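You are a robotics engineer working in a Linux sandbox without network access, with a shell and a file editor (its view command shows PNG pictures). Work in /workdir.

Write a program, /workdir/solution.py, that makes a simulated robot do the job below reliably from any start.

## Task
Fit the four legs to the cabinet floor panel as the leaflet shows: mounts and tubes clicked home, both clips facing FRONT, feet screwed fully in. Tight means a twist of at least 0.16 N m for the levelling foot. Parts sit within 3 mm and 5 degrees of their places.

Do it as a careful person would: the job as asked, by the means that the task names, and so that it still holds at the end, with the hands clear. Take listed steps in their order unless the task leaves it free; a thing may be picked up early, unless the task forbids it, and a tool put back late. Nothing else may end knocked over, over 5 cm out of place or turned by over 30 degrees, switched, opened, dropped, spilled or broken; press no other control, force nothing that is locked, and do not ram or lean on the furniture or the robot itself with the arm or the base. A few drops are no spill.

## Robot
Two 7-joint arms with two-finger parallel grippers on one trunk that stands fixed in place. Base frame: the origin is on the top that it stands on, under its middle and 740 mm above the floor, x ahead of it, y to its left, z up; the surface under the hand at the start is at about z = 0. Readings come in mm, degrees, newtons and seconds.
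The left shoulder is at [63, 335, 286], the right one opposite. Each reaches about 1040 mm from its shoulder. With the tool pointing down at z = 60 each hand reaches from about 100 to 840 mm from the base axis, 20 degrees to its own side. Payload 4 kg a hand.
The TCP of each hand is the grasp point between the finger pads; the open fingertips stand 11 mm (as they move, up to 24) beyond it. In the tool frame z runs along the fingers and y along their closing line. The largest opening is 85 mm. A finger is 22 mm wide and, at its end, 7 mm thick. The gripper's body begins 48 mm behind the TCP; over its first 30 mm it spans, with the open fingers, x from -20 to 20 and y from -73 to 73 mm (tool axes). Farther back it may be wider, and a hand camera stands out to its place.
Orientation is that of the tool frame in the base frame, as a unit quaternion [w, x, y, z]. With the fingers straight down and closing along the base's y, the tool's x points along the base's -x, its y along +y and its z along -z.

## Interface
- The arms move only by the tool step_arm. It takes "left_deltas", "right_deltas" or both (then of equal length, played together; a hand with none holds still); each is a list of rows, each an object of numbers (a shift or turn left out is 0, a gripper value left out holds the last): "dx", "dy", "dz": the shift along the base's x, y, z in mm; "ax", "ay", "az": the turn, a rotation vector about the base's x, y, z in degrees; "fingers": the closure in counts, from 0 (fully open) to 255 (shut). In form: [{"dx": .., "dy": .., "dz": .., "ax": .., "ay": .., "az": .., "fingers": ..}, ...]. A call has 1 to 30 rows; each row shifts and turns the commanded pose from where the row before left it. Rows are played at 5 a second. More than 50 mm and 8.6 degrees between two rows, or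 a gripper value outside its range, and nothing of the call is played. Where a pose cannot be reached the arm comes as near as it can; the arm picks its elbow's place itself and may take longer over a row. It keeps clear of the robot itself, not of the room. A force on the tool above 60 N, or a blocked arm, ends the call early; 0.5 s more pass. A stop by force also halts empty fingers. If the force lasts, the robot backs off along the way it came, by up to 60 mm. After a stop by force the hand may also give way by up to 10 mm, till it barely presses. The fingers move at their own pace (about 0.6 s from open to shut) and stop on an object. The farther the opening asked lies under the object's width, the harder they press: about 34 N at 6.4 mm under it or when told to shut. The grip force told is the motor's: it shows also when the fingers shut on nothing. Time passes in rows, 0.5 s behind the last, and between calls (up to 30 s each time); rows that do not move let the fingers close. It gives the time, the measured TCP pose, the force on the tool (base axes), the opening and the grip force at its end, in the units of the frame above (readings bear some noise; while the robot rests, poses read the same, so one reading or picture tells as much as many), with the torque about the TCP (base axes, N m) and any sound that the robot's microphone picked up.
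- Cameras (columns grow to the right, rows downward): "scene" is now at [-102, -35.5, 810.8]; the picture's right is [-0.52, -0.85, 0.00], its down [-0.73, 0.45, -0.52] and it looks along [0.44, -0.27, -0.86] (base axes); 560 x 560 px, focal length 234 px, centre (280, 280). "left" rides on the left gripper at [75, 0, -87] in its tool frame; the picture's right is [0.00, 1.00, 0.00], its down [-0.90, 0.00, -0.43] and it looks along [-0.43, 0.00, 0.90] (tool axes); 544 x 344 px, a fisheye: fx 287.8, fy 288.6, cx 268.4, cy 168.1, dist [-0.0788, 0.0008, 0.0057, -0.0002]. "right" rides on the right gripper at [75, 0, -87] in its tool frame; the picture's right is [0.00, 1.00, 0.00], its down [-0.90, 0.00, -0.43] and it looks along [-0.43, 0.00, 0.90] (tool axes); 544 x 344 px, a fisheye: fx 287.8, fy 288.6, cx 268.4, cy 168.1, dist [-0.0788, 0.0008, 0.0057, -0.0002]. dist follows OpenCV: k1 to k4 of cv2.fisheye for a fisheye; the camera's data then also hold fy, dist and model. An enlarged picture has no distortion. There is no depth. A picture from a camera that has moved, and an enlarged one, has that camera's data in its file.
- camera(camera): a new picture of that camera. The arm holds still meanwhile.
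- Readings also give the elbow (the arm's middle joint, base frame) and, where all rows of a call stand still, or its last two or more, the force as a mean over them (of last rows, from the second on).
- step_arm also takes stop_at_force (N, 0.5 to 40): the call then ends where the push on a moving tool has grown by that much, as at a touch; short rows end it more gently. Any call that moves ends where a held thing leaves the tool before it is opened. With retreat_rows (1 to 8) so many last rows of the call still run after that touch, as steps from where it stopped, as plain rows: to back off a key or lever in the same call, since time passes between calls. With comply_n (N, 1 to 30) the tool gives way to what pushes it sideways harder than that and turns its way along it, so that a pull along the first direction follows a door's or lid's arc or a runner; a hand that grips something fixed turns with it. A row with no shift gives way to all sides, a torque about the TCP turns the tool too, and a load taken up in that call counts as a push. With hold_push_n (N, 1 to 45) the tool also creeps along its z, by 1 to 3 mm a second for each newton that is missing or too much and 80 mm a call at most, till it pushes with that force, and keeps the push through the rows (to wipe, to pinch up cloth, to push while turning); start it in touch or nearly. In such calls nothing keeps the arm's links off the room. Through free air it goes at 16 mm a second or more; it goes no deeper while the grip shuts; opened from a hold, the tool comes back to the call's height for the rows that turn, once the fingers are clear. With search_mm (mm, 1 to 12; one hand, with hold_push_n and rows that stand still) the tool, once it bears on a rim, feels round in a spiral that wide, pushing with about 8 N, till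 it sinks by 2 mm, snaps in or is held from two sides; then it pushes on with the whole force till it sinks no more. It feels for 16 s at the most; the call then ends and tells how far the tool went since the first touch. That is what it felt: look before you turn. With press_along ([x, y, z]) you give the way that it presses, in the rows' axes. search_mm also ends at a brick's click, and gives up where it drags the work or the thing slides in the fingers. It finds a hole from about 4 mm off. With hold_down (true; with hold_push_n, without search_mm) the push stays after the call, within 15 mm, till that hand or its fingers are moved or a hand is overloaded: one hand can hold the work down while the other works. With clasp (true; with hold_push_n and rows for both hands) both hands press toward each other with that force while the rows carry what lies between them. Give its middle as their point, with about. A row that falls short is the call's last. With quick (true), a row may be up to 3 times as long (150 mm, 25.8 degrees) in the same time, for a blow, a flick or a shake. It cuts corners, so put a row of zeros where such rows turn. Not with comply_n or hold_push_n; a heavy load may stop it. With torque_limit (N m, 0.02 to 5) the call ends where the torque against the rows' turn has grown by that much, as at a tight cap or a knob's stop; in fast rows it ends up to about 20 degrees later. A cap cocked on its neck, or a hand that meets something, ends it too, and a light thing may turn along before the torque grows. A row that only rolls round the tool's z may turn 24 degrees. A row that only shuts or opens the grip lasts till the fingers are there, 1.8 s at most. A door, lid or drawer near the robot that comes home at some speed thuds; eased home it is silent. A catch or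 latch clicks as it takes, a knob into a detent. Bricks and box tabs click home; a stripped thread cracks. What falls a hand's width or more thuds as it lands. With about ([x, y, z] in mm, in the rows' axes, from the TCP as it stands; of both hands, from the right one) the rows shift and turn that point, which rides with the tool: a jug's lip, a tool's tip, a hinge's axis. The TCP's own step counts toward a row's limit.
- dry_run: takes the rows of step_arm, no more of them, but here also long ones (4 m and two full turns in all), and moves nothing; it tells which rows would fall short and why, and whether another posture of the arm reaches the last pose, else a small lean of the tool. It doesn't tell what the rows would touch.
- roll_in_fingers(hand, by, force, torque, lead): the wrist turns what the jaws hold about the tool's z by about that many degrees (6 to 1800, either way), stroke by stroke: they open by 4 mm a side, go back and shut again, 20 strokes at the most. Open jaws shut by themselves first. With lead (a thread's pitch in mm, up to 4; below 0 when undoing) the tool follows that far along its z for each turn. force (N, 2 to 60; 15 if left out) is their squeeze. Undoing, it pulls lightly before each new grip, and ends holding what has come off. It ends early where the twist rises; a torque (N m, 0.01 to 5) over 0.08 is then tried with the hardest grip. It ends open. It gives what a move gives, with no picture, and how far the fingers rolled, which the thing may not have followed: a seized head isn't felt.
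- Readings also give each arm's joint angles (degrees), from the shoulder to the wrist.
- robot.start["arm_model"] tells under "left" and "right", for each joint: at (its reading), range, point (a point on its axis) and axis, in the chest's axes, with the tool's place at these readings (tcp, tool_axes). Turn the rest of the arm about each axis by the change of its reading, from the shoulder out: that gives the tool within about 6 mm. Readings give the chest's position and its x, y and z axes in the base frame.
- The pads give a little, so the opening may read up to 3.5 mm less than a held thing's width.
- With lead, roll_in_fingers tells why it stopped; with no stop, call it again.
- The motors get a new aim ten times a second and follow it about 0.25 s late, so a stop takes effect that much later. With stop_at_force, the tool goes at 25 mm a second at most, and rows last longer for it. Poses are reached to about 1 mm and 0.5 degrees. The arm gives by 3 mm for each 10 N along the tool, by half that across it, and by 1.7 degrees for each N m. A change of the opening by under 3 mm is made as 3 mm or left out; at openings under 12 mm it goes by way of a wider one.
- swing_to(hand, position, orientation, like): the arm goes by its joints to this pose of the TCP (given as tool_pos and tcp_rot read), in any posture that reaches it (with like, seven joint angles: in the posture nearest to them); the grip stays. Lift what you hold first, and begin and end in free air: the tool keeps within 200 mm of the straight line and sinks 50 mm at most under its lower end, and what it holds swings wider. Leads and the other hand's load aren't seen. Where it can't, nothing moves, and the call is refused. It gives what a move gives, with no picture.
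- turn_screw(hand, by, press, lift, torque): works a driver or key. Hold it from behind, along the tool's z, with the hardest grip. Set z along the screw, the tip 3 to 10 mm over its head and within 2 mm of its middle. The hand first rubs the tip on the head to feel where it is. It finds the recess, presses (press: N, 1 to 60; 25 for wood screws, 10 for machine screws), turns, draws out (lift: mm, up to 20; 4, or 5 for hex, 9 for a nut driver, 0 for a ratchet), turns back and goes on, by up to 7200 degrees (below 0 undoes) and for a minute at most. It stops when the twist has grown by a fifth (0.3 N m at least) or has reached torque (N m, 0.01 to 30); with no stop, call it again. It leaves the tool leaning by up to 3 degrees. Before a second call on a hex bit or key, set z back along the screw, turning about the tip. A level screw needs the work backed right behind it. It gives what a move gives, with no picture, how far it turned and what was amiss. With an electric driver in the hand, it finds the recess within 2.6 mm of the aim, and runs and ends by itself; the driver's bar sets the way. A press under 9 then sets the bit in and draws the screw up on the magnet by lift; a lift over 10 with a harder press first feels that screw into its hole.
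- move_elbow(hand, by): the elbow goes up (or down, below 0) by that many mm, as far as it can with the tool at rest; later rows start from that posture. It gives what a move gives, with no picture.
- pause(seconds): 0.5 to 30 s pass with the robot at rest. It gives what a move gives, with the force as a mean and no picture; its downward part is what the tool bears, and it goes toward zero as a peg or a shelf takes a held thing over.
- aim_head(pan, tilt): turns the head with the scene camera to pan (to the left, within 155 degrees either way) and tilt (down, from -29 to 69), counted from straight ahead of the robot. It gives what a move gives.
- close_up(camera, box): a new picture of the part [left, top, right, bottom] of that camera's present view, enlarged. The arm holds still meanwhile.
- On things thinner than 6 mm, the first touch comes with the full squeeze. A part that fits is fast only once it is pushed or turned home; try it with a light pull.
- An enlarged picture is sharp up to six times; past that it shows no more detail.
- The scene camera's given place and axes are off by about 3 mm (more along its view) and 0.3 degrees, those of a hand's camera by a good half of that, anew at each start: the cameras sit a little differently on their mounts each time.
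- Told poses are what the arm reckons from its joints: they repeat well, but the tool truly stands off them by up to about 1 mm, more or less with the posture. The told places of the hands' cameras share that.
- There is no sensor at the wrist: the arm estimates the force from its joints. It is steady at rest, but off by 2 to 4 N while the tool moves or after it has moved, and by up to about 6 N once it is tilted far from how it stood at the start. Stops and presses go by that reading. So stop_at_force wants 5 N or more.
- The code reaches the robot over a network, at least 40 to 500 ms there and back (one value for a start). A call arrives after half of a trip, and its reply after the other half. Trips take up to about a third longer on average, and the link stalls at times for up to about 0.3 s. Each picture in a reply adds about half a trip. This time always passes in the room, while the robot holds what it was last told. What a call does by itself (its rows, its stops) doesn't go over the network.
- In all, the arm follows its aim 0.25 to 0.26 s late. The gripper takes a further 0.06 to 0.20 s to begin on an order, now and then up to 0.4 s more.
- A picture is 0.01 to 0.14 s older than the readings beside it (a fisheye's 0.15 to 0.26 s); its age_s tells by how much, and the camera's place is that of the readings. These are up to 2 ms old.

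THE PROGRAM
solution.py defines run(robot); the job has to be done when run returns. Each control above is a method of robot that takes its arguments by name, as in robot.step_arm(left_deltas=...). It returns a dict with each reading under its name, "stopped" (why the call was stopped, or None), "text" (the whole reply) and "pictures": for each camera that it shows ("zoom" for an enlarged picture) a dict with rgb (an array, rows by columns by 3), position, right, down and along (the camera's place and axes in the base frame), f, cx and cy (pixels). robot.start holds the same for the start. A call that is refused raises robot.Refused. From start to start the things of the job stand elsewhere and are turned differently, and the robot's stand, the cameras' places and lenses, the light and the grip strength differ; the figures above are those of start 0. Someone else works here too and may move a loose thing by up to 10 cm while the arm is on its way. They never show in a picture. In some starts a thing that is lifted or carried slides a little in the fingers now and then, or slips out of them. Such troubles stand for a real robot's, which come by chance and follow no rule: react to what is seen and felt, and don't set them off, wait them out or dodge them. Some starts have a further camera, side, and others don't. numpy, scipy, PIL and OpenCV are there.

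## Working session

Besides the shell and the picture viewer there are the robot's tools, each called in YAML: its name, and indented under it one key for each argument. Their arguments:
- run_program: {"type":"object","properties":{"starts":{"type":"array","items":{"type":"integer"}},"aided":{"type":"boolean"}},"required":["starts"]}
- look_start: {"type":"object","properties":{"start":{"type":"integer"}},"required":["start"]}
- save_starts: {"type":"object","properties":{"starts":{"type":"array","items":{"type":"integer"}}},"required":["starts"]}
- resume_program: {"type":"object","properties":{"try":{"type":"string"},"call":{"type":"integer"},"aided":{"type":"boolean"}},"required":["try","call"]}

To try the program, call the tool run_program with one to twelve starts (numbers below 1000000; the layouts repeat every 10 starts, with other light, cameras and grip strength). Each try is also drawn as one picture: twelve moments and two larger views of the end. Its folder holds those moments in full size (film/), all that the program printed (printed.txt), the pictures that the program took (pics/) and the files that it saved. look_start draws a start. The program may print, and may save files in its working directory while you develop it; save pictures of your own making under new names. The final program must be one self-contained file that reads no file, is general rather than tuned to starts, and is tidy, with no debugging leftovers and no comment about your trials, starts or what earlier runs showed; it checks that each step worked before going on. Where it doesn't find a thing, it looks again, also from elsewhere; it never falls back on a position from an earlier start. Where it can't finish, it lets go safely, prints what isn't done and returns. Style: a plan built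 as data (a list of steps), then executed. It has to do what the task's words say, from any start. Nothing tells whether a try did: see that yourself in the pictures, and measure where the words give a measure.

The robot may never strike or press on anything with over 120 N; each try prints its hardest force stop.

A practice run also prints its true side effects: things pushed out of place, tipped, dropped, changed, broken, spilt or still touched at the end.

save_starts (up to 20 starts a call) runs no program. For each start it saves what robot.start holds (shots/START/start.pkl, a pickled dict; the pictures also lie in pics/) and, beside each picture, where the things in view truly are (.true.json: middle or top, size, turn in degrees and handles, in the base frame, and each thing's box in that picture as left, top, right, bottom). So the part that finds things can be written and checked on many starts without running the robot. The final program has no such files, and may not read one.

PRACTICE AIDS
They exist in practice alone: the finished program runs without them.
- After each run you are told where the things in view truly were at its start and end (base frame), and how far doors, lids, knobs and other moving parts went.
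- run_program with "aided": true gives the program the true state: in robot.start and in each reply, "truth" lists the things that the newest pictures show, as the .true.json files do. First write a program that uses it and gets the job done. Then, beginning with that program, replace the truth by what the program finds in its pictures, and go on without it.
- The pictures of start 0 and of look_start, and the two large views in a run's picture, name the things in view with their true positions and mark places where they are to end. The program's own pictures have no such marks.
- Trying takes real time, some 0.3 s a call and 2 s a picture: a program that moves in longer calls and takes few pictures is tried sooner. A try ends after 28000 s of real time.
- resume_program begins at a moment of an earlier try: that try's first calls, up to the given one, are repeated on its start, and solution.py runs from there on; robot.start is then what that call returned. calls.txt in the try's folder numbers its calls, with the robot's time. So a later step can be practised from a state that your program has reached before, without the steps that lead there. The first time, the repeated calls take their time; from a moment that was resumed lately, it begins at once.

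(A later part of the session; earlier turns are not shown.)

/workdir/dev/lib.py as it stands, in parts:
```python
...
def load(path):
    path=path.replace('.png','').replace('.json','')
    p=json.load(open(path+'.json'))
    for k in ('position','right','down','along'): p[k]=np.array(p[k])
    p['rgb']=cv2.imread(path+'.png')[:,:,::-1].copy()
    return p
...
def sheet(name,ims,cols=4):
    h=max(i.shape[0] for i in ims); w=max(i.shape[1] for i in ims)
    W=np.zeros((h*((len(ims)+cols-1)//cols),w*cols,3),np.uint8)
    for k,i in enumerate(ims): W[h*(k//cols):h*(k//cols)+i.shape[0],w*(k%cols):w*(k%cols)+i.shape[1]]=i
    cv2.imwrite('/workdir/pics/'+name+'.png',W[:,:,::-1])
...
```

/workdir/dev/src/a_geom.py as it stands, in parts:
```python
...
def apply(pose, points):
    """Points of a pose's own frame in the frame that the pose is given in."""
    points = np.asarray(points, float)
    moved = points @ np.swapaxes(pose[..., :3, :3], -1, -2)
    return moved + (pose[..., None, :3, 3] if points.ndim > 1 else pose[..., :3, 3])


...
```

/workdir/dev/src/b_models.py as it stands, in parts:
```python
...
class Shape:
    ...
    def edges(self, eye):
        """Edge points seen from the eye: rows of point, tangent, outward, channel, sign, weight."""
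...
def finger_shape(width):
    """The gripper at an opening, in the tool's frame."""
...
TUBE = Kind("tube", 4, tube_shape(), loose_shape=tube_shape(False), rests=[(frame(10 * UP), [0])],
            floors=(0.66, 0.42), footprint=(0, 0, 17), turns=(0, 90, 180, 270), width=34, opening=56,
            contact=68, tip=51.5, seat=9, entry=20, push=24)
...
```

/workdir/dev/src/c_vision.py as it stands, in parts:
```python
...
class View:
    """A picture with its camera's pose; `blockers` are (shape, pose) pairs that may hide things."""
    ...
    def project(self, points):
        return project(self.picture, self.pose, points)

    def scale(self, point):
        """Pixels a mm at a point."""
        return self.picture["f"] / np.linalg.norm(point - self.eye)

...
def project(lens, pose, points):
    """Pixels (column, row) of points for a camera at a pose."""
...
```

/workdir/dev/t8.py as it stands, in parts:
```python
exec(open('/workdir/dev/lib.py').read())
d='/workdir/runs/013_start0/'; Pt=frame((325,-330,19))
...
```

```bash
cd /workdir/runs; grep -v '  #' 014_start2/log.txt | grep -v 'PICK\|INSERT' | cut -c1-190 | head -90
```

```text
   0.0 ===== find the panel and the parts call 0
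  11.2 take_in m0 f4 c1 t4 
  11.2 take_in m4 f4 c2 t4 
  11.2 f(295,-389,8) f(590,-358,8) f(375,-397,8) f(216,-381,8) c(482,139,0) t(463,-326,9) t(383,-318,9) t(223,-301,9) t(303,-309,9) m(265,175,18) m(379,171,18) m(382,251,18) m(268,254,18) c(
  11.2 ===== click the back left mount home call 6
  11.2 choose left [379.7 171.4  19.   -1.8   0.   -0. ] grasp [-90.  -0.   0.] 
  36.8 calibrate [-0.4  0.5 -0.5  0.  -0.1 -0. ] 
  41.1 sight [375.4 173.5  18.9  -2.1  -0.    0. ] d [-4.4  2.1 -0.1  0.  -0.  -0.3] score 0.95 n 240
  49.1 sight_load mount contact [  0.2  -0.1 -11.7 -90.5   0.1   0.3] score 0.91 n 167
  53.1 sight_load mount contact [ -0.4  -0.4 -11.8 -90.3   0.5  -0.1] score 0.87 n 167
  53.1 sight [454.5  14.7  19.    0.2   0.    0. ] d [-6.3  0.2 -0.   0.   0.  -0.1] score 0.99 n 32
  67.1 ===== click the back right mount home call 34
  67.1 choose left [382.3 251.1  19.   -1.7   0.   -0. ] grasp [-90.  -0.   0.] 
  70.6 sight [378.5 253.6  18.7  -2.    0.    0. ] d [-3.8  2.5 -0.3  0.  -0.  -0.4] score 0.95 n 240
  81.8 sight_load mount contact [ -0.6  -0.5 -11.3 -89.9   0.3   0.5] score 0.92 n 166
  86.3 sight_load mount contact [ -1.1  -0.  -11.4 -89.9   0.4   0.3] score 0.90 n 160
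  86.3 sight [ 454.4 -175.8   19.     0.2    0.     0. ] d [-7.5 -0.3 -0.   0.   0.  -0.1] score 0.99 n 32
 103.0 ===== click the front left mount home call 57
 103.0 choose left [265.8 175.2  19.   -1.7   0.    0. ] grasp [-75.  14.   0.] 
 106.5 sight [261.3 177.6  18.8  -1.9  -0.    0. ] d [-4.5  2.4 -0.2  0.  -0.  -0.2] score 0.94 n 237
 114.4 sight_load mount contact [ -0.2  -0.6 -13.7 -75.2  13.9  -0.2] score 0.94 n 185
 118.4 sight_load mount contact [ -0.8  -0.  -13.8 -75.1  14.1  -0.3] score 0.95 n 189
 118.4 sight [295.2  14.1  18.9   0.2   0.    0. ] d [-5.6  0.5 -0.1  0.   0.  -0.1] score 1.00 n 32
 134.4 ===== click the front right mount home call 77
 134.4 choose left [268.4 254.7  19.   -1.7   0.   -0. ] grasp [-45.  22.   0.] 
 137.1 sight [264.5 257.5  18.5  -1.8   0.    0. ] d [-3.9  2.8 -0.5  0.   0.  -0. ] score 0.95 n 229
 148.2 sight_load mount contact [ -0.6  -0.5 -15.2 -45.5  21.7  -0.9] score 0.93 n 198
 152.8 sight_load mount contact [  0.2  -0.5 -15.1 -45.4  21.7  -0.9] score 0.91 n 200
 152.8 sight [ 295.  -176.    19.1    0.1   -0.    -0. ] d [-6.9  0.4  0.1 -0.  -0.  -0.2] score 0.99 n 32
 168.7 ===== click the back left tube home call 100
 168.7 choose left [ 223.5 -301.6   10.     0.2   -0.    -0. ] grasp [-45.  -0.   0.] 
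 173.4 sight [ 216.8 -299.7    9.9    0.2   -0.     0. ] d [-6.7  1.8 -0.1  0.   0.   0. ] score 0.88 n 211
 183.3 sight_load tube contact [  0.2  -0.4  -6.3 -38.1   0.1   0.2] score 0.68 n 136
 187.7 sight_load tube contact [  0.5  -0.4  -6.4 -38.8   0.1   0.3] score 0.71 n 141
 187.7 sight [455.1  13.9  18.8  90.3   0.   -0. ] d [ 0.5 -0.8 -0.2 -0.  -0.   0.1] score 0.97 n 249
 203.5 ===== click the back right tube home call 122
 203.5 choose left [ 303.3 -309.9   10.     0.2   -0.    -0. ] grasp [-45.  -0.   0.] 
 206.8 sight [ 296.3 -308.3   11.     0.2   -0.     0. ] d [-7.   1.6  1.   0.   0.  -0. ] score 0.83 n 211
 214.3 sight_load tube contact [ -0.2  -0.6  -7.6 -38.2  -0.5   0.6] score 0.65 n 144
 217.7 sight_load tube contact [ -0.   -0.4  -7.3 -38.9  -0.3   0.6] score 0.77 n 140
 217.7 sight [ 455.  -176.1   18.9   90.1    0.     0. ] d [ 0.6 -0.4 -0.1 -0.   0.  -0.1] score 0.97 n 249
 231.2 ===== click the front left tube home call 139
 231.2 choose left [ 383.3 -318.    10.     0.2   -0.    -0. ] grasp [-60.  -7.   0.] 
 233.3 sight [ 376.2 -317.    11.3    0.2    0.     0. ] d [-7.1  1.1  1.3  0.   0.  -0. ] score 0.81 n 211
 242.5 sight_load tube contact [  0.   -0.6  -9.2 -54.3  -7.4   0.3] score 0.65 n 153
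 246.7 sight_load tube contact [  0.3  -0.4  -9.4 -53.8  -7.3   0.2] score 0.69 n 156
 246.7 sight [295.3  13.8  18.7  90.5   0.   -0. ] d [ 0.1 -0.3 -0.3 -0.  -0.   0.3] score 0.97 n 248
 263.6 ===== click the front right tube home call 160
 263.6 choose left [ 463.2 -326.1   10.     0.3   -0.    -0. ] grasp [-75. -22.   0.] 
 266.7 sight [ 455.8 -325.3   11.4    0.3    0.    -0. ] d [-7.3  0.8  1.4 -0.   0.  -0. ] score 0.76 n 211
 274.2 sight_load tube contact [   0.    -0.8  -11.1 -105.8  -22.2    0.5] score 0.62 n 204
 277.8 sight_load tube contact [   0.2   -0.4  -11.1 -105.6  -22.2    0.4] score 0.63 n 204
 277.8 sight [ 295.5 -176.2   19.1   90.1    0.     0. ] d [ 0.5 -0.2  0.1 -0.   0.   0. ] score 0.95 n 224
 287.0 insert TROUBLE the tube did not go in 
 287.0 ===== click the front right tube home call 176
 288.9 sight_load tube contact [   0.1   -0.4  -11.2 -105.6  -22.2    0.4] score 0.63 n 204
 288.9 sight [ 295.3 -176.    19.1   90.1    0.     0. ] d [-0.2  0.2  0.1 -0.   0.  -0. ] score 0.95 n 225
 297.1 insert TROUBLE the tube did not go in 
 297.1 ===== click the front right tube home call 184
 299.1 sight_load tube contact [   0.4   -0.7  -11.3 -105.8  -22.3    0.5] score 0.63 n 211
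 299.1 sight [ 295.3 -176.2   19.1   90.1    0.     0. ] d [ 0.  -0.2  0.1 -0.   0.   0. ] score 0.95 n 224
 306.4 insert TROUBLE the tube did not go in 
 306.4 ===== click the front right tube home call 191
 308.4 sight_load tube contact [   0.1   -0.7  -10.9 -105.6  -22.6    0.4] score 0.63 n 203
 308.4 sight [ 295.3 -175.9   19.1   90.1    0.     0. ] d [ 0.   0.3  0.1 -0.   0.  -0. ] score 0.95 n 224
 317.5 insert TROUBLE the tube did not go in 
 317.5 ===== click the front right tube home call 200
 319.5 sight_load tube contact [   0.6   -0.7  -11.1 -105.5  -22.9    0.4] score 0.63 n 212
 319.5 sight [ 295.3 -176.2   19.2   90.1    0.     0. ] d [-0.1 -0.2  0.2 -0.   0.  -0. ] score 0.96 n 222
 325.6 insert TROUBLE the tube did not go in 
```

```bash
cd /workdir/runs; cat > /workdir/dev/ov.sh <<'E'
#!/bin/bash
# ov.sh cols size files...
python3 - "$@" <<'P'
import sys,cv2,numpy as np
cols,size=int(sys.argv[1]),int(sys.argv[2]); ims=[]
for f in sys.argv[3:]:
    i=cv2.imread(f); k=size/max(i.shape[:2]); i=cv2.resize(i,None,fx=k,fy=k,interpolation=cv2.INTER_AREA)
    cv2.putText(i,'/'.join(f.split('/')[-2:])[-34:],(3,13),0,0.42,(0,255,255),1,cv2.LINE_AA); ims.append(i)
h=max(i.shape[0] for i in ims)
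W=np.zeros((h*((len(ims)+cols-1)//cols),size*cols,3),np.uint8)
for k,i in enumerate(ims): W[h*(k//cols):h*(k//cols)+i.shape[0],size*(k%cols):size*(k%cols)+i.shape[1]]=i
cv2.imwrite('/workdir/pics/m1.png',W)
P
E
chmod +x /workdir/dev/ov.sh; ls 014_start2/o*load* | tr '\n' ' '; /workdir/dev/ov.sh 4 480 $(ls 014_start2/o*load* | sed -n '1p;2p;7p;8p;9p;10p;15p;16p')
```

```text
014_start2/o023_sight_load.jpg 014_start2/o025_sight_load.jpg 014_start2/o044_sight_load.jpg 014_start2/o046_sight_load.jpg 014_start2/o064_sight_load.jpg 014_start2/o066_sight_load.jpg 014_start2/o087_sight_load.jpg 014_start2/o089_sight_load.jpg 014_start2/o110_sight_load.jpg 014_start2/o112_sight_load.jpg 014_start2/o129_sight_load.jpg 014_start2/o131_sight_load.jpg 014_start2/o147_sight_load.jpg 014_start2/o149_sight_load.jpg 014_start2/o167_sight_load.jpg 014_start2/o169_sight_load.jpg 014_start2/o178_sight_load.jpg 014_start2/o186_sight_load.jpg 014_start2/o193_sight_load.jpg 014_start2/o202_sight_load.jpg 
```

View /workdir/pics/m1.png

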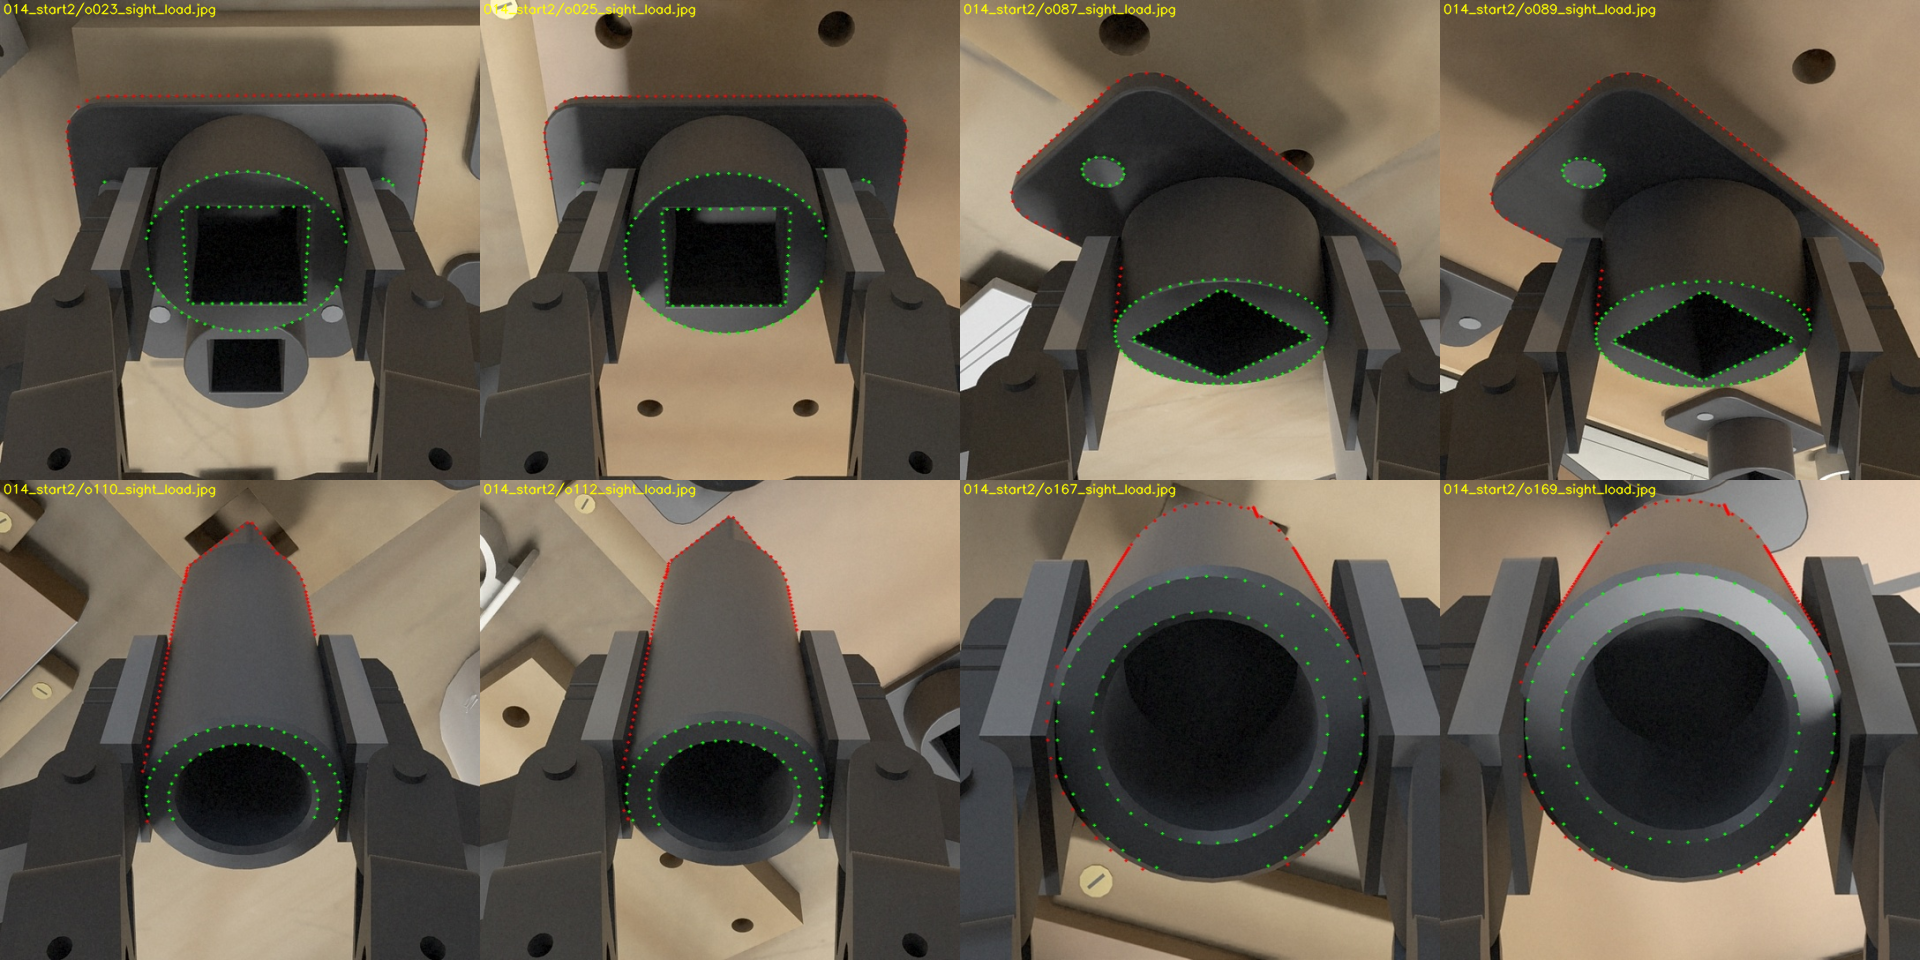

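```bash
cd /workdir/runs; for s in 0 9; do echo "--- $s"; grep -v '  #' 014_start$s/log.txt | grep -v 'PICK\|INSERT\|take_in' | sed 's/ \+/ /g; s/sight_load/L/; s/contact//; s/score//' | cut -c1-130 | awk '/=====/{print substr($0,1,55);next}{print}' | sed -n '3,200p' | grep -B6 -A3 TROUBLE | head -64; done
```

```text
--- 0
 114.1 ===== click the front left mount home call 57
 114.1 choose right [192.3 -96.4 19. 24.7 0. 0. ] grasp [90. 22. 0.] 
 118.7 sight [198. -95.4 18.7 24.4 -0. -0. ] d [ 5.7 1. -0.3 -0. -0. -0.3]  0.95 n 237
 127.2 L mount  [ 0.8 -1.3 -14.4 90.3 22.1 -0.1]  0.92 n 191
 131.9 L mount  [ 1.4 -0.6 -14.7 90. 23. -0.1]  0.50 n 194
 131.9 sight [ 246.6 -233.8 19. -0. 0. 0. ] d [4. 0.7 0. 0. 0. 0.2]  1.00 n 32
 138.1 insert TROUBLE the mount did not go in 
 138.1 ===== click the front left mount home call 70
 139.8 L mount  [ 1.7 1.1 -14.2 89.9 22.4 -0.5]  0.93 n 193
 139.8 sight [ 246.8 -234. 19. -0. 0. 0. ] d [ 0.1 -0.2 -0. 0. 0. 0. ]  1.00 n 32
 156.7 ===== click the front right mount home call 83
 156.7 choose right [158.9 -23.8 19. 24.7 -0. 0. ] grasp [90. 22. 0.] 
 160.8 sight [164.7 -22.8 18.3 24.4 -0. -0. ] d [ 5.8 1. -0.7 -0. -0. -0.3]  0.96 n 237
 169.4 L mount  [ -0.5 -1.6 -13.4 90.1 22. -0. ]  0.92 n 187
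 174.8 L mount  [ 0.6 -0.9 -13.7 90.1 23. -0.1]  0.49 n 192
 174.8 sight [ 246.8 -423.9 19. -0. 0. 0. ] d [4.8 0.6 0. 0. 0. 0.2]  0.99 n 32
 180.9 insert TROUBLE the mount did not go in 
 180.9 ===== click the front right mount home call 96
 183.0 L mount  [ 0.4 1. -13.4 89.8 22.4 -0.4]  0.91 n 190
 183.0 sight [ 246.5 -424. 19. -0. 0. 0. ] d [-0.3 -0.1 -0. 0. 0. 0. ]  1.00 n 32
--
 266.1 ===== click the front left tube home call 149
 266.1 choose right [ 275.7 -567.3 10. 0.3 -0. -0. ] grasp [30. 22. 0.] 
 268.2 sight [ 279.7 -567.5 9.5 0.3 -0. 0. ] d [ 4. -0.2 -0.5 0. -0. 0. ]  0.82 n 211
 276.2 L tube  [ 0.1 0.2 -10.4 29.1 21.6 -0.3]  0.82 n 139
 280.7 L tube  [ 1.3 0.5 -11.1 30.7 20. -0. ]  0.93 n 149
 280.7 sight [ 247. -234.1 18.6 89.9 0. -0. ] d [ 0.2 -0.1 -0.4 -0. -0. -0.1]  0.94 n 232
 287.6 insert TROUBLE the tube did not go in 
 287.6 ===== click the front left tube home call 162
 289.9 L tube  [ 1.4 0.2 -10.8 31.5 20. 0. ]  0.90 n 143
 289.9 sight [ 247.1 -234.2 18.7 89.8 0. -0. ] d [ 0.1 -0.1 -0.3 -0. -0. -0.1]  0.93 n 233
 300.4 insert TROUBLE the tube did not go in 
 300.4 ===== click the front left tube home call 171
 302.7 L tube  [ 1.6 0.3 -10.7 31.9 19.9 -0. ]  0.90 n 147
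 302.7 sight [ 247.3 -234.1 18.7 89.9 -0. 0. ] d [ 0.2 0.1 -0.3 0. 0. 0.1]  0.90 n 238
 313.1 insert TROUBLE the tube did not go in 
 313.1 ===== click the front left tube home call 180
 315.3 L tube  [ 1.4 0.2 -10.8 32.3 19.9 -0. ]  0.91 n 147
 315.3 sight [ 247. -234.2 18.7 89.8 0. -0. ] d [-0.3 -0. -0.3 -0. -0. -0. ]  0.94 n 232
--
 363.9 choose right [450.1 -86.4 -0. 18.2 -0. -0. ] grasp [ 0. 14. 0.] 
 367.7 sight [456.3 -86. -0.4 17.1 -0. -0. ] d [ 6.2 0.4 -0.4 0. -0. -1.1]  0.65 n 150
 376.2 L clip  [ -0.2 0.6 -16.4 0. 14.1 -0.1]  0.70 n 136
 379.4 L clip  [ -0.4 0.8 -16.6 -3.5 16.3 -0.7]  0.62 n 135
 379.4 sight [ 247.5 -234.1 28.3 -0.2 0. 0. ] d [ 0.5 0.1 0.3 0. 0. -0. ]  0.70 n 211
 394.8 ===== slide the front right clip on call 226
 394.8 choose TROUBLE no clip can be reached 
 394.8 pick TROUBLE no clip can be reached 
 394.8 ===== slide the front right clip on call 226
 394.8 choose TROUBLE no clip can be reached 
 394.8 pick TROUBLE no clip can be reached 
 394.8 ===== slide the front right clip on call 226
 394.8 choose TROUBLE no clip can be reached 
 394.8 pick TROUBLE no clip can be reached 
 394.8 ===== slide the front right clip on call 226
 394.8 choose TROUBLE no clip can be reached 
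 394.8 pick TROUBLE no clip can be reached 
 394.8 ===== slide the front right clip on call 226
 394.8 choose TROUBLE no clip can be reached 
 394.8 pick TROUBLE no clip can be reached 
--- 9
 150.1 ===== click the front right mount home call 83
 150.1 choose right [ 125.1 -226.2 19. 173.8 -0. -0. ] grasp [-120. 40. 0.] 
 153.0 sight [ 121.9 -225.7 18.7 174.1 -0. 0. ] d [-3.2 0.5 -0.3 -0. 0. 0.3]  0.82 n 238
 161.1 L mount  [ -0.3 1.5 -15.6 -119.6 39. 0.2]  0.78 n 193
 165.6 L mount  [ -1.3 0.3 -16.6 -120.1 39.6 -0.2]  0.67 n 195
 165.6 sight [ 193.4 -575.2 19.3 0.1 0. 0. ] d [-0. -2.6 0.3 0. 0. 0. ]  0.99 n 32
 171.7 insert TROUBLE the mount did not go in 
 171.7 ===== click the front right mount home call 96
 173.9 L mount  [ -0. -1. -15.6 -119.6 39.3 0.2]  0.85 n 188
 173.9 sight [ 193.7 -575.5 19.1 0.2 0. -0. ] d [ 0.3 -0.3 0.1 -0. 0. 0.1]  0.97 n 32
 189.7 ===== click the back left tube home call 108
 189.7 choose right [ 308.8 -702.4 10. -0. -0. 0. ] grasp [ 0. -0. 0.] 
 193.3 sight [ 308.1 -702.3 10.1 -0. 0. 0. ] d [-0.7 0. 0.1 0. 0. 0. ]  0.68 n 211
 200.7 L tube  [ 0.7 -0.1 -6.1 -0.4 -0.7 -0. ]  0.73 n 154
 205.3 L tube  [ 0.5 1.4 -8.3 -2.3 0. -0.2]  0.54 n 157
 205.3 sight [ 353. -385.7 18.7 89.4 0. 0. ] d [-0.1 -0.6 -0.3 -0. 0. -0.8]  0.90 n 228
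 214.9 insert TROUBLE the tube did not go in 
 214.9 ===== click the back left tube home call 125
 216.9 L tube  [ 0.3 1.4 -8.6 -1.3 0.2 -0.4]  0.59 n 158
 216.9 sight [ 353. -385.8 18.5 89.4 0. 0. ] d [-0. -0. -0.5 -0. 0. -0. ]  0.90 n 229
--
 299.1 ===== click the front right tube home call 178
 299.1 choose right [ 388.3 -700.5 10. 0.2 -0. -0. ] grasp [-60. 7. 0.] 
 302.1 sight [ 388.3 -701.9 10.5 0.2 0. 0. ] d [-0. -1.4 0.5 0. 0. -0. ]  0.87 n 211
 311.1 L tube  [ 0.3 -1.7 -7.5 -51.4 6.4 0.2]  0.72 n 144
 314.7 L tube  [ 0. -1.5 -7.5 -54.8 6.4 0. ]  0.78 n 140
 314.7 sight [ 192.9 -574.8 19.4 90.5 -0. -0. ] d [-0.8 0.7 0.4 0. -0. 0.3]  0.90 n 241
 324.2 insert TROUBLE the tube did not go in 
 324.2 ===== click the front right tube home call 195
 326.2 L tube  [ 0.3 -1.6 -7.6 -56.8 6.5 0.1]  0.79 n 139
 326.2 sight [ 192.7 -574.8 19.1 90.5 -0. -0. ] d [-0.2 0. 0.1 0. -0. -0. ]  0.87 n 241
 334.8 insert TROUBLE the tube did not go in 
 334.8 ===== click the front right tube home call 203
 336.8 L tube  [ 0.2 -1.8 -7.8 -58.3 6.6 0.2]  0.79 n 141
 336.8 sight [ 192.9 -575.1 19.2 90.5 -0. -0. ] d [ 0.2 -0.3 0.2 0. -0. -0. ]  0.87 n 245
--
 417.4 ===== set the back left foot in call 247
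 417.4 choose right [ 493.9 -769.4 8. -0.1 -0. -0. ] grasp [-60. -0. 0.] 
 421.9 sight [ 492.8 -776.3 2.7 -0.1 -0. -0. ] d [-1.1 -6.9 -5.3 -0. -0. 0. ]  0.87 n 147
 430.0 L foot  [ 0.7 -2.2 -15.7 -60. 0.3 -0.8]  0.71 n 136
 434.2 L foot  [ 0.1 -1.4 -15.8 -59.9 -0.4 -1.1]  0.92 n 138
 434.2 sight None  0.48 n 211
 434.2 insert TROUBLE the place for the part could not be made out 
 434.2 ===== set the back left foot in call 258
 436.2 L foot  [ -0.3 -1.2 -15.7 -59.9 -0.4 -1.3]  0.92 n 141
 436.2 sight None  0.47 n 211
 436.2 insert TROUBLE the place for the part could not be made out 
 436.2 ===== set the back left foot in call 261
 438.1 L foot  [ -0.4 -1.4 -15.9 -59.9 -0.5 -1.5]  0.94 n 140
 438.1 sight None  0.47 n 211
 438.1 insert TROUBLE the place for the part could not be made out 
 438.1 ===== set the back left foot in call 264
 440.0 L foot  [ -0.2 -1.7 -15.9 -59.9 -0.6 -1.6]  0.94 n 136
 440.0 sight None  0.48 n 211
 440.0 insert TROUBLE the place for the part could not be made out 
 440.0 ===== set the back left foot in call 267
 441.9 L foot  [ -0.2 -1.5 -15.9 -59.9 -0.6 -1.7]  0.94 n 139
 441.9 sight None  0.48 n 211
 441.9 insert TROUBLE the place for the part could not be made out 
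```

```bash
cd /workdir/runs; f() { ls 014_start$1/o*$2.jpg | sed -n "$3"; }; /workdir/dev/ov.sh 4 480 $(f 0 load '6p;16p') $(ls 014_start0/o*load.jpg | tail -1) $(ls 014_start0/o*sight.jpg | tail -1) $(f 9 load '11p;19p')  $(ls 014_start9/o*sight.jpg | tail -1) $(ls 014_start9/o*load.jpg | tail -1); sed -n '/front left tube home call 149/,/call 162/p' 014_start0/log.txt | grep '  #' | tail -6 | cut -c1-260;  sed -n '/front right clip/,/====.*foot/p' 014_start9/log.txt | cut -c1-240 | tail -22
```

```text
 273.9   #154 step r 1  [ 283.1 -565.4   87.6   30.1   22.     0.1] F [ 1.6 -2.5  2.7] T [0.32, 0.25, 0.02] w 33.7  tube(279,-568,55)-91/0
 276.2   #155 step r 7  [ 282.9 -565.7  127.7   30.1   22.     0.1] F [-0.1 -1.9  0.4] T [0.13, 0.25, 0.02] w 33.7  tube(279,-568,95)-91/0
 280.7   #157 step r 16  [ 228.6 -193.2  150.9   29.1   21.9   -0.3] F [-0.8 -0.9  1.5] T [-0.1, 0.11, 0.11] w 33.2  tube(224,-195,117)-94/2
 283.5   #160 step r 7  [ 249.1 -233.2  130.7   30.4   19.9   -0.4] F [ 1.  -0.8  1. ] T [-0.02, 0.38, 0.16] w 33.2  ount(246,-235,28)-90/0 tube(246,-235,97)-93/0
 286.1   #161 step r 10 {'stop_at_force': 8} [ 249.  -233.   124.3   30.7   20.1   -0.1] F [ 0.1 -2.3  1.9] T [0.12, 0.3, 0.08] w 33.2 stopped in row 9 (right hand): the force on the tool changed by as much as was asked; the commanded pose now l ount(246,-235,
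 287.6   #162 step r 4  [ 249.7 -233.   147.    30.6   19.9   -0.2] F [-1.6 -1.9 -0.2] T [0.17, -0.01, 0.12] w 33.2  ount(246,-235,28)-90/0 tube(246,-235,113)-93/0
 383.1 choose right [ 400.9 -268.6   -0.    -7.2    0.     0. ] grasp [ 0. -7.  0.] 
 385.6   #229 step r 9  [ 398.9 -267.8   89.3   -7.3   -7.     0.3] F [ 0.1  1.  -0.2] T [-0.13, -0.08, -0.1] w 54.2  clip(398,-269,14)-96/0
 385.6 sight [ 401.4 -269.7    0.4   -1.4    0.     0. ] d [ 0.5 -1.1  0.4 -0.   0.   5.8] score 0.65 n 155
 386.9   #231 step r 2  [ 399.5 -270.2   80.6   -1.5   -6.7   -0.1] F [0.1 0.8 0.2] T [-0.32, -0.09, 0.03] w 54.2  clip(398,-269,14)-96/0
 390.1   #232 step r 12 {'stop_at_force': 12} [ 398.9 -270.3   29.8   -1.6   -7.3   -0.1] F [ 1.2  1.  -0.9] T [-0.27, 0.31, -0.14] w 54.2  clip(398,-269,14)-96/0
 391.2   #233 step r 2  [ 400.1 -269.6   30.8   -1.2   -7.     0.3] F [ 1.1  1.9 -0.7] T [-0.25, 0.18, -0.19] w 54.2  clip(398,-269,14)-96/0
 392.7   #234 step r 1  [ 400.  -269.7   30.7   -1.2   -7.     0.3] F [ 1.1  1.9 -0.6] T [-0.25, 0.2, -0.16] w 42.1  clip(397,-269,14)-96/0
 394.7   #235 step r 7  [ 399.6 -269.6   70.5   -1.2   -7.     0.3] F [ 0.7  1.5 -1. ] T [-0.24, 0.21, -0.19] w 42.1  clip(397,-269,54)-96/0
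 394.7 sight_load clip contact [ -0.5  -0.5 -16.2   5.3  -6.8  -0.4] score 0.52 n 118
 394.7 INSERT 
 399.2   #237 step r 17  [ 162.1 -623.9  174.6    6.8   -6.6   -0.6] F [ 3.1  1.9 -0.6] T [-0.18, 0.44, -0.17] w 41.7  clip(159,-623,158)-93/1
 399.2 sight_load clip contact [ -0.6  -0.2 -16.2   5.   -6.4  -0.3] score 0.55 n 115
 399.2 sight [ 193.4 -575.4   29.     0.5   -0.    -0. ] d [ 0.5 -0.3  1.  -0.  -0.  -0. ] score 0.68 n 211
 402.0   #240 step r 8  [ 192.2 -574.7  153.4    7.3   -6.4   -0.3] F [1.2 1.6 1. ] T [-0.33, 0.28, -0.16] w 41.7  clip(190,-574,137)-93/1 tube(195,-575,73)-89/0 ount(195,-575,28)-90/0
 403.1   #241 step r 2  [ 193.2 -575.6  153.1    7.2   -6.3   -0.2] F [1.1 2.  0. ] T [-0.44, 0.22, -0.2] w 41.7  clip(190,-575,136)-93/0 tube(195,-575,73)-89/0 ount(195,-575,28)-90/0
 404.1   #242 step r 2  [ 191.6 -575.4  153.4    6.8   -6.6   -0.6] F [0.4 1.6 1.2] T [-0.21, 0.14, 0.05] w 41.3  clip(189,-575,136)-96/1 tube(195,-575,73)-89/0 ount(195,-575,28)-90/0
 405.1   #243 step r 2  [ 192.1 -574.9  152.8    6.7   -6.3   -0.1] F [1.2 1.1 0. ] T [-0.28, 0.2, -0.13] w 41.3  clip(189,-574,136)-96/1 tube(195,-575,73)-89/0 ount(195,-575,28)-90/0
 407.8   #244 step r 10 {'stop_at_force': 8} [ 192.4 -574.7  140.8    6.7   -6.3   -0.3] F [0.8 1.4 0.6] T [-0.3, 0.05, -0.13] w 41.3  clip(189,-574,124)-96/1 tube(195,-575,73)-89/0 ount(195,-575,28)-90/0
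 413.9   #245 step r 27 {'stop_at_force': 8} [ 192.5 -575.1   78.8    6.7   -6.3   -0.1] F [-0.5  1.2  0.5] T [-0.21, 0.07, -0.1] w 41.3 stopped in row 27 (right hand): the force on the tool changed by as much as was asked; the commanded po
 414.9   #246 step r 1  [ 192.6 -575.1   78.7    6.8   -6.3   -0.1] F [-0.3  1.2 -0.1] T [-0.22, 0.04, -0.09] w 54.2  clip(190,-574,62)-96/0 tube(195,-575,73)-89/0 ount(195,-575,28)-90/0
 417.4   #247 step r 9  [ 192.6 -574.8  198.9    6.8   -6.3   -0.1] F [ 0.7  1.6 -1.2] T [-0.26, 0.2, -0.15] w 54.2  clip(190,-574,62)-96/0 tube(195,-575,73)-89/0 ount(195,-575,28)-90/0
 417.4 ===== set the back left foot in call 247
```

View /workdir/pics/m1.png

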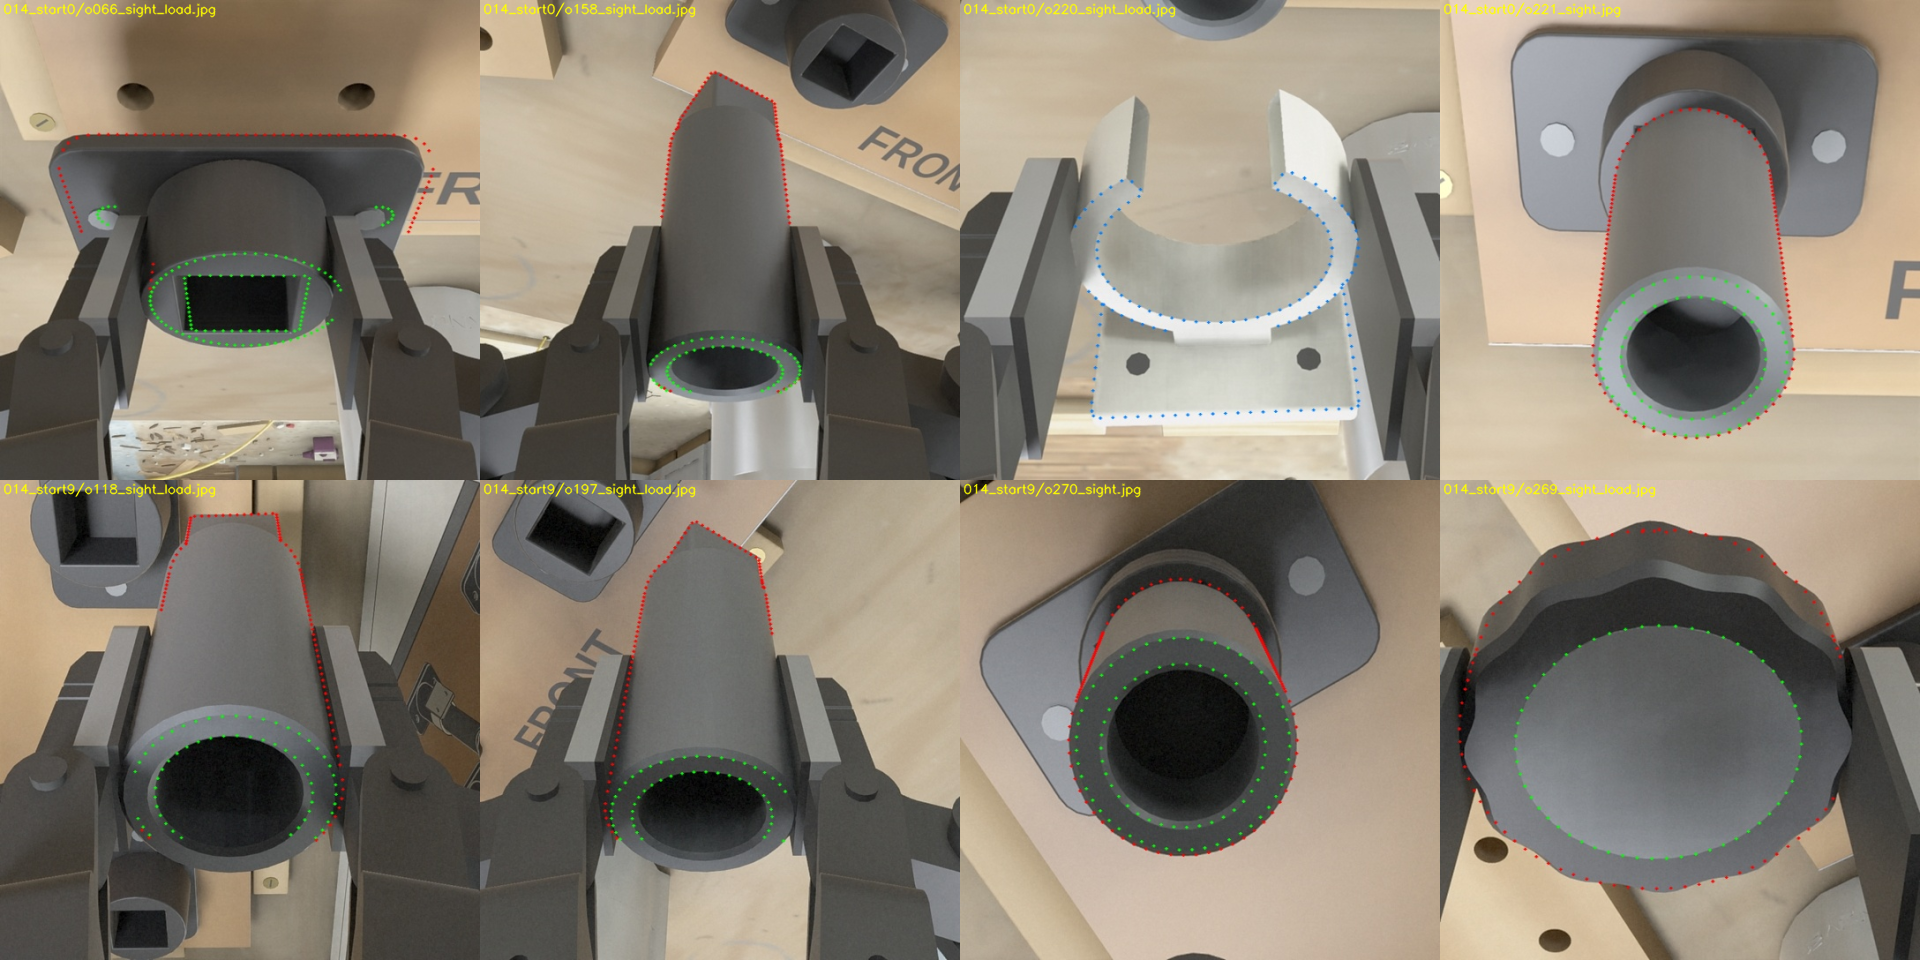

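```bash
cd /workdir/dev; cat >> lib.py <<'E'
import pickle
def loadv(f,load=False):
    d=pickle.load(open(f,'rb')); p=dict(d['picture']); p['rgb']=cv2.imdecode(d['jpg'],1)
    v=View(p,None,[(finger_shape(d['width']),d['tool'])]); v.pose=d['pose']; return v,d
E
cat > t9.py <<'E'
exec(open('/workdir/dev/lib.py').read())
ims=[]
for f in ['0/v158','9/v197','9/v118','2/v112']:
    v,d=loadv(f'/workdir/runs/014_start{f}_sight_load.pkl')
    c=v.project(apply(d['fit'],[[0,0,12]]))[0]; h=24*v.scale(d['fit'][:3,3]); k=480/(2*h)
    im=(255*(v.picture['rgb']/255.)**0.55).astype(np.uint8)
    M=np.array([[k,0,240-k*c[0]],[0,k,300-k*c[1]]]); out=cv2.warpAffine(im,M,(480,480),flags=cv2.INTER_CUBIC)
    rows,px,_=v.edges(TUBE.shape,d['fit'])
    for q in px: q=M@np.r_[q,1]; cv2.circle(out,(int(q[0]*16),int(q[1]*16)),18,(255,0,0),-1,cv2.LINE_AA,4)
    ims.append(out)
sheet('m1',ims,4)
E
python3 t9.py
```

```text
(no output)
```

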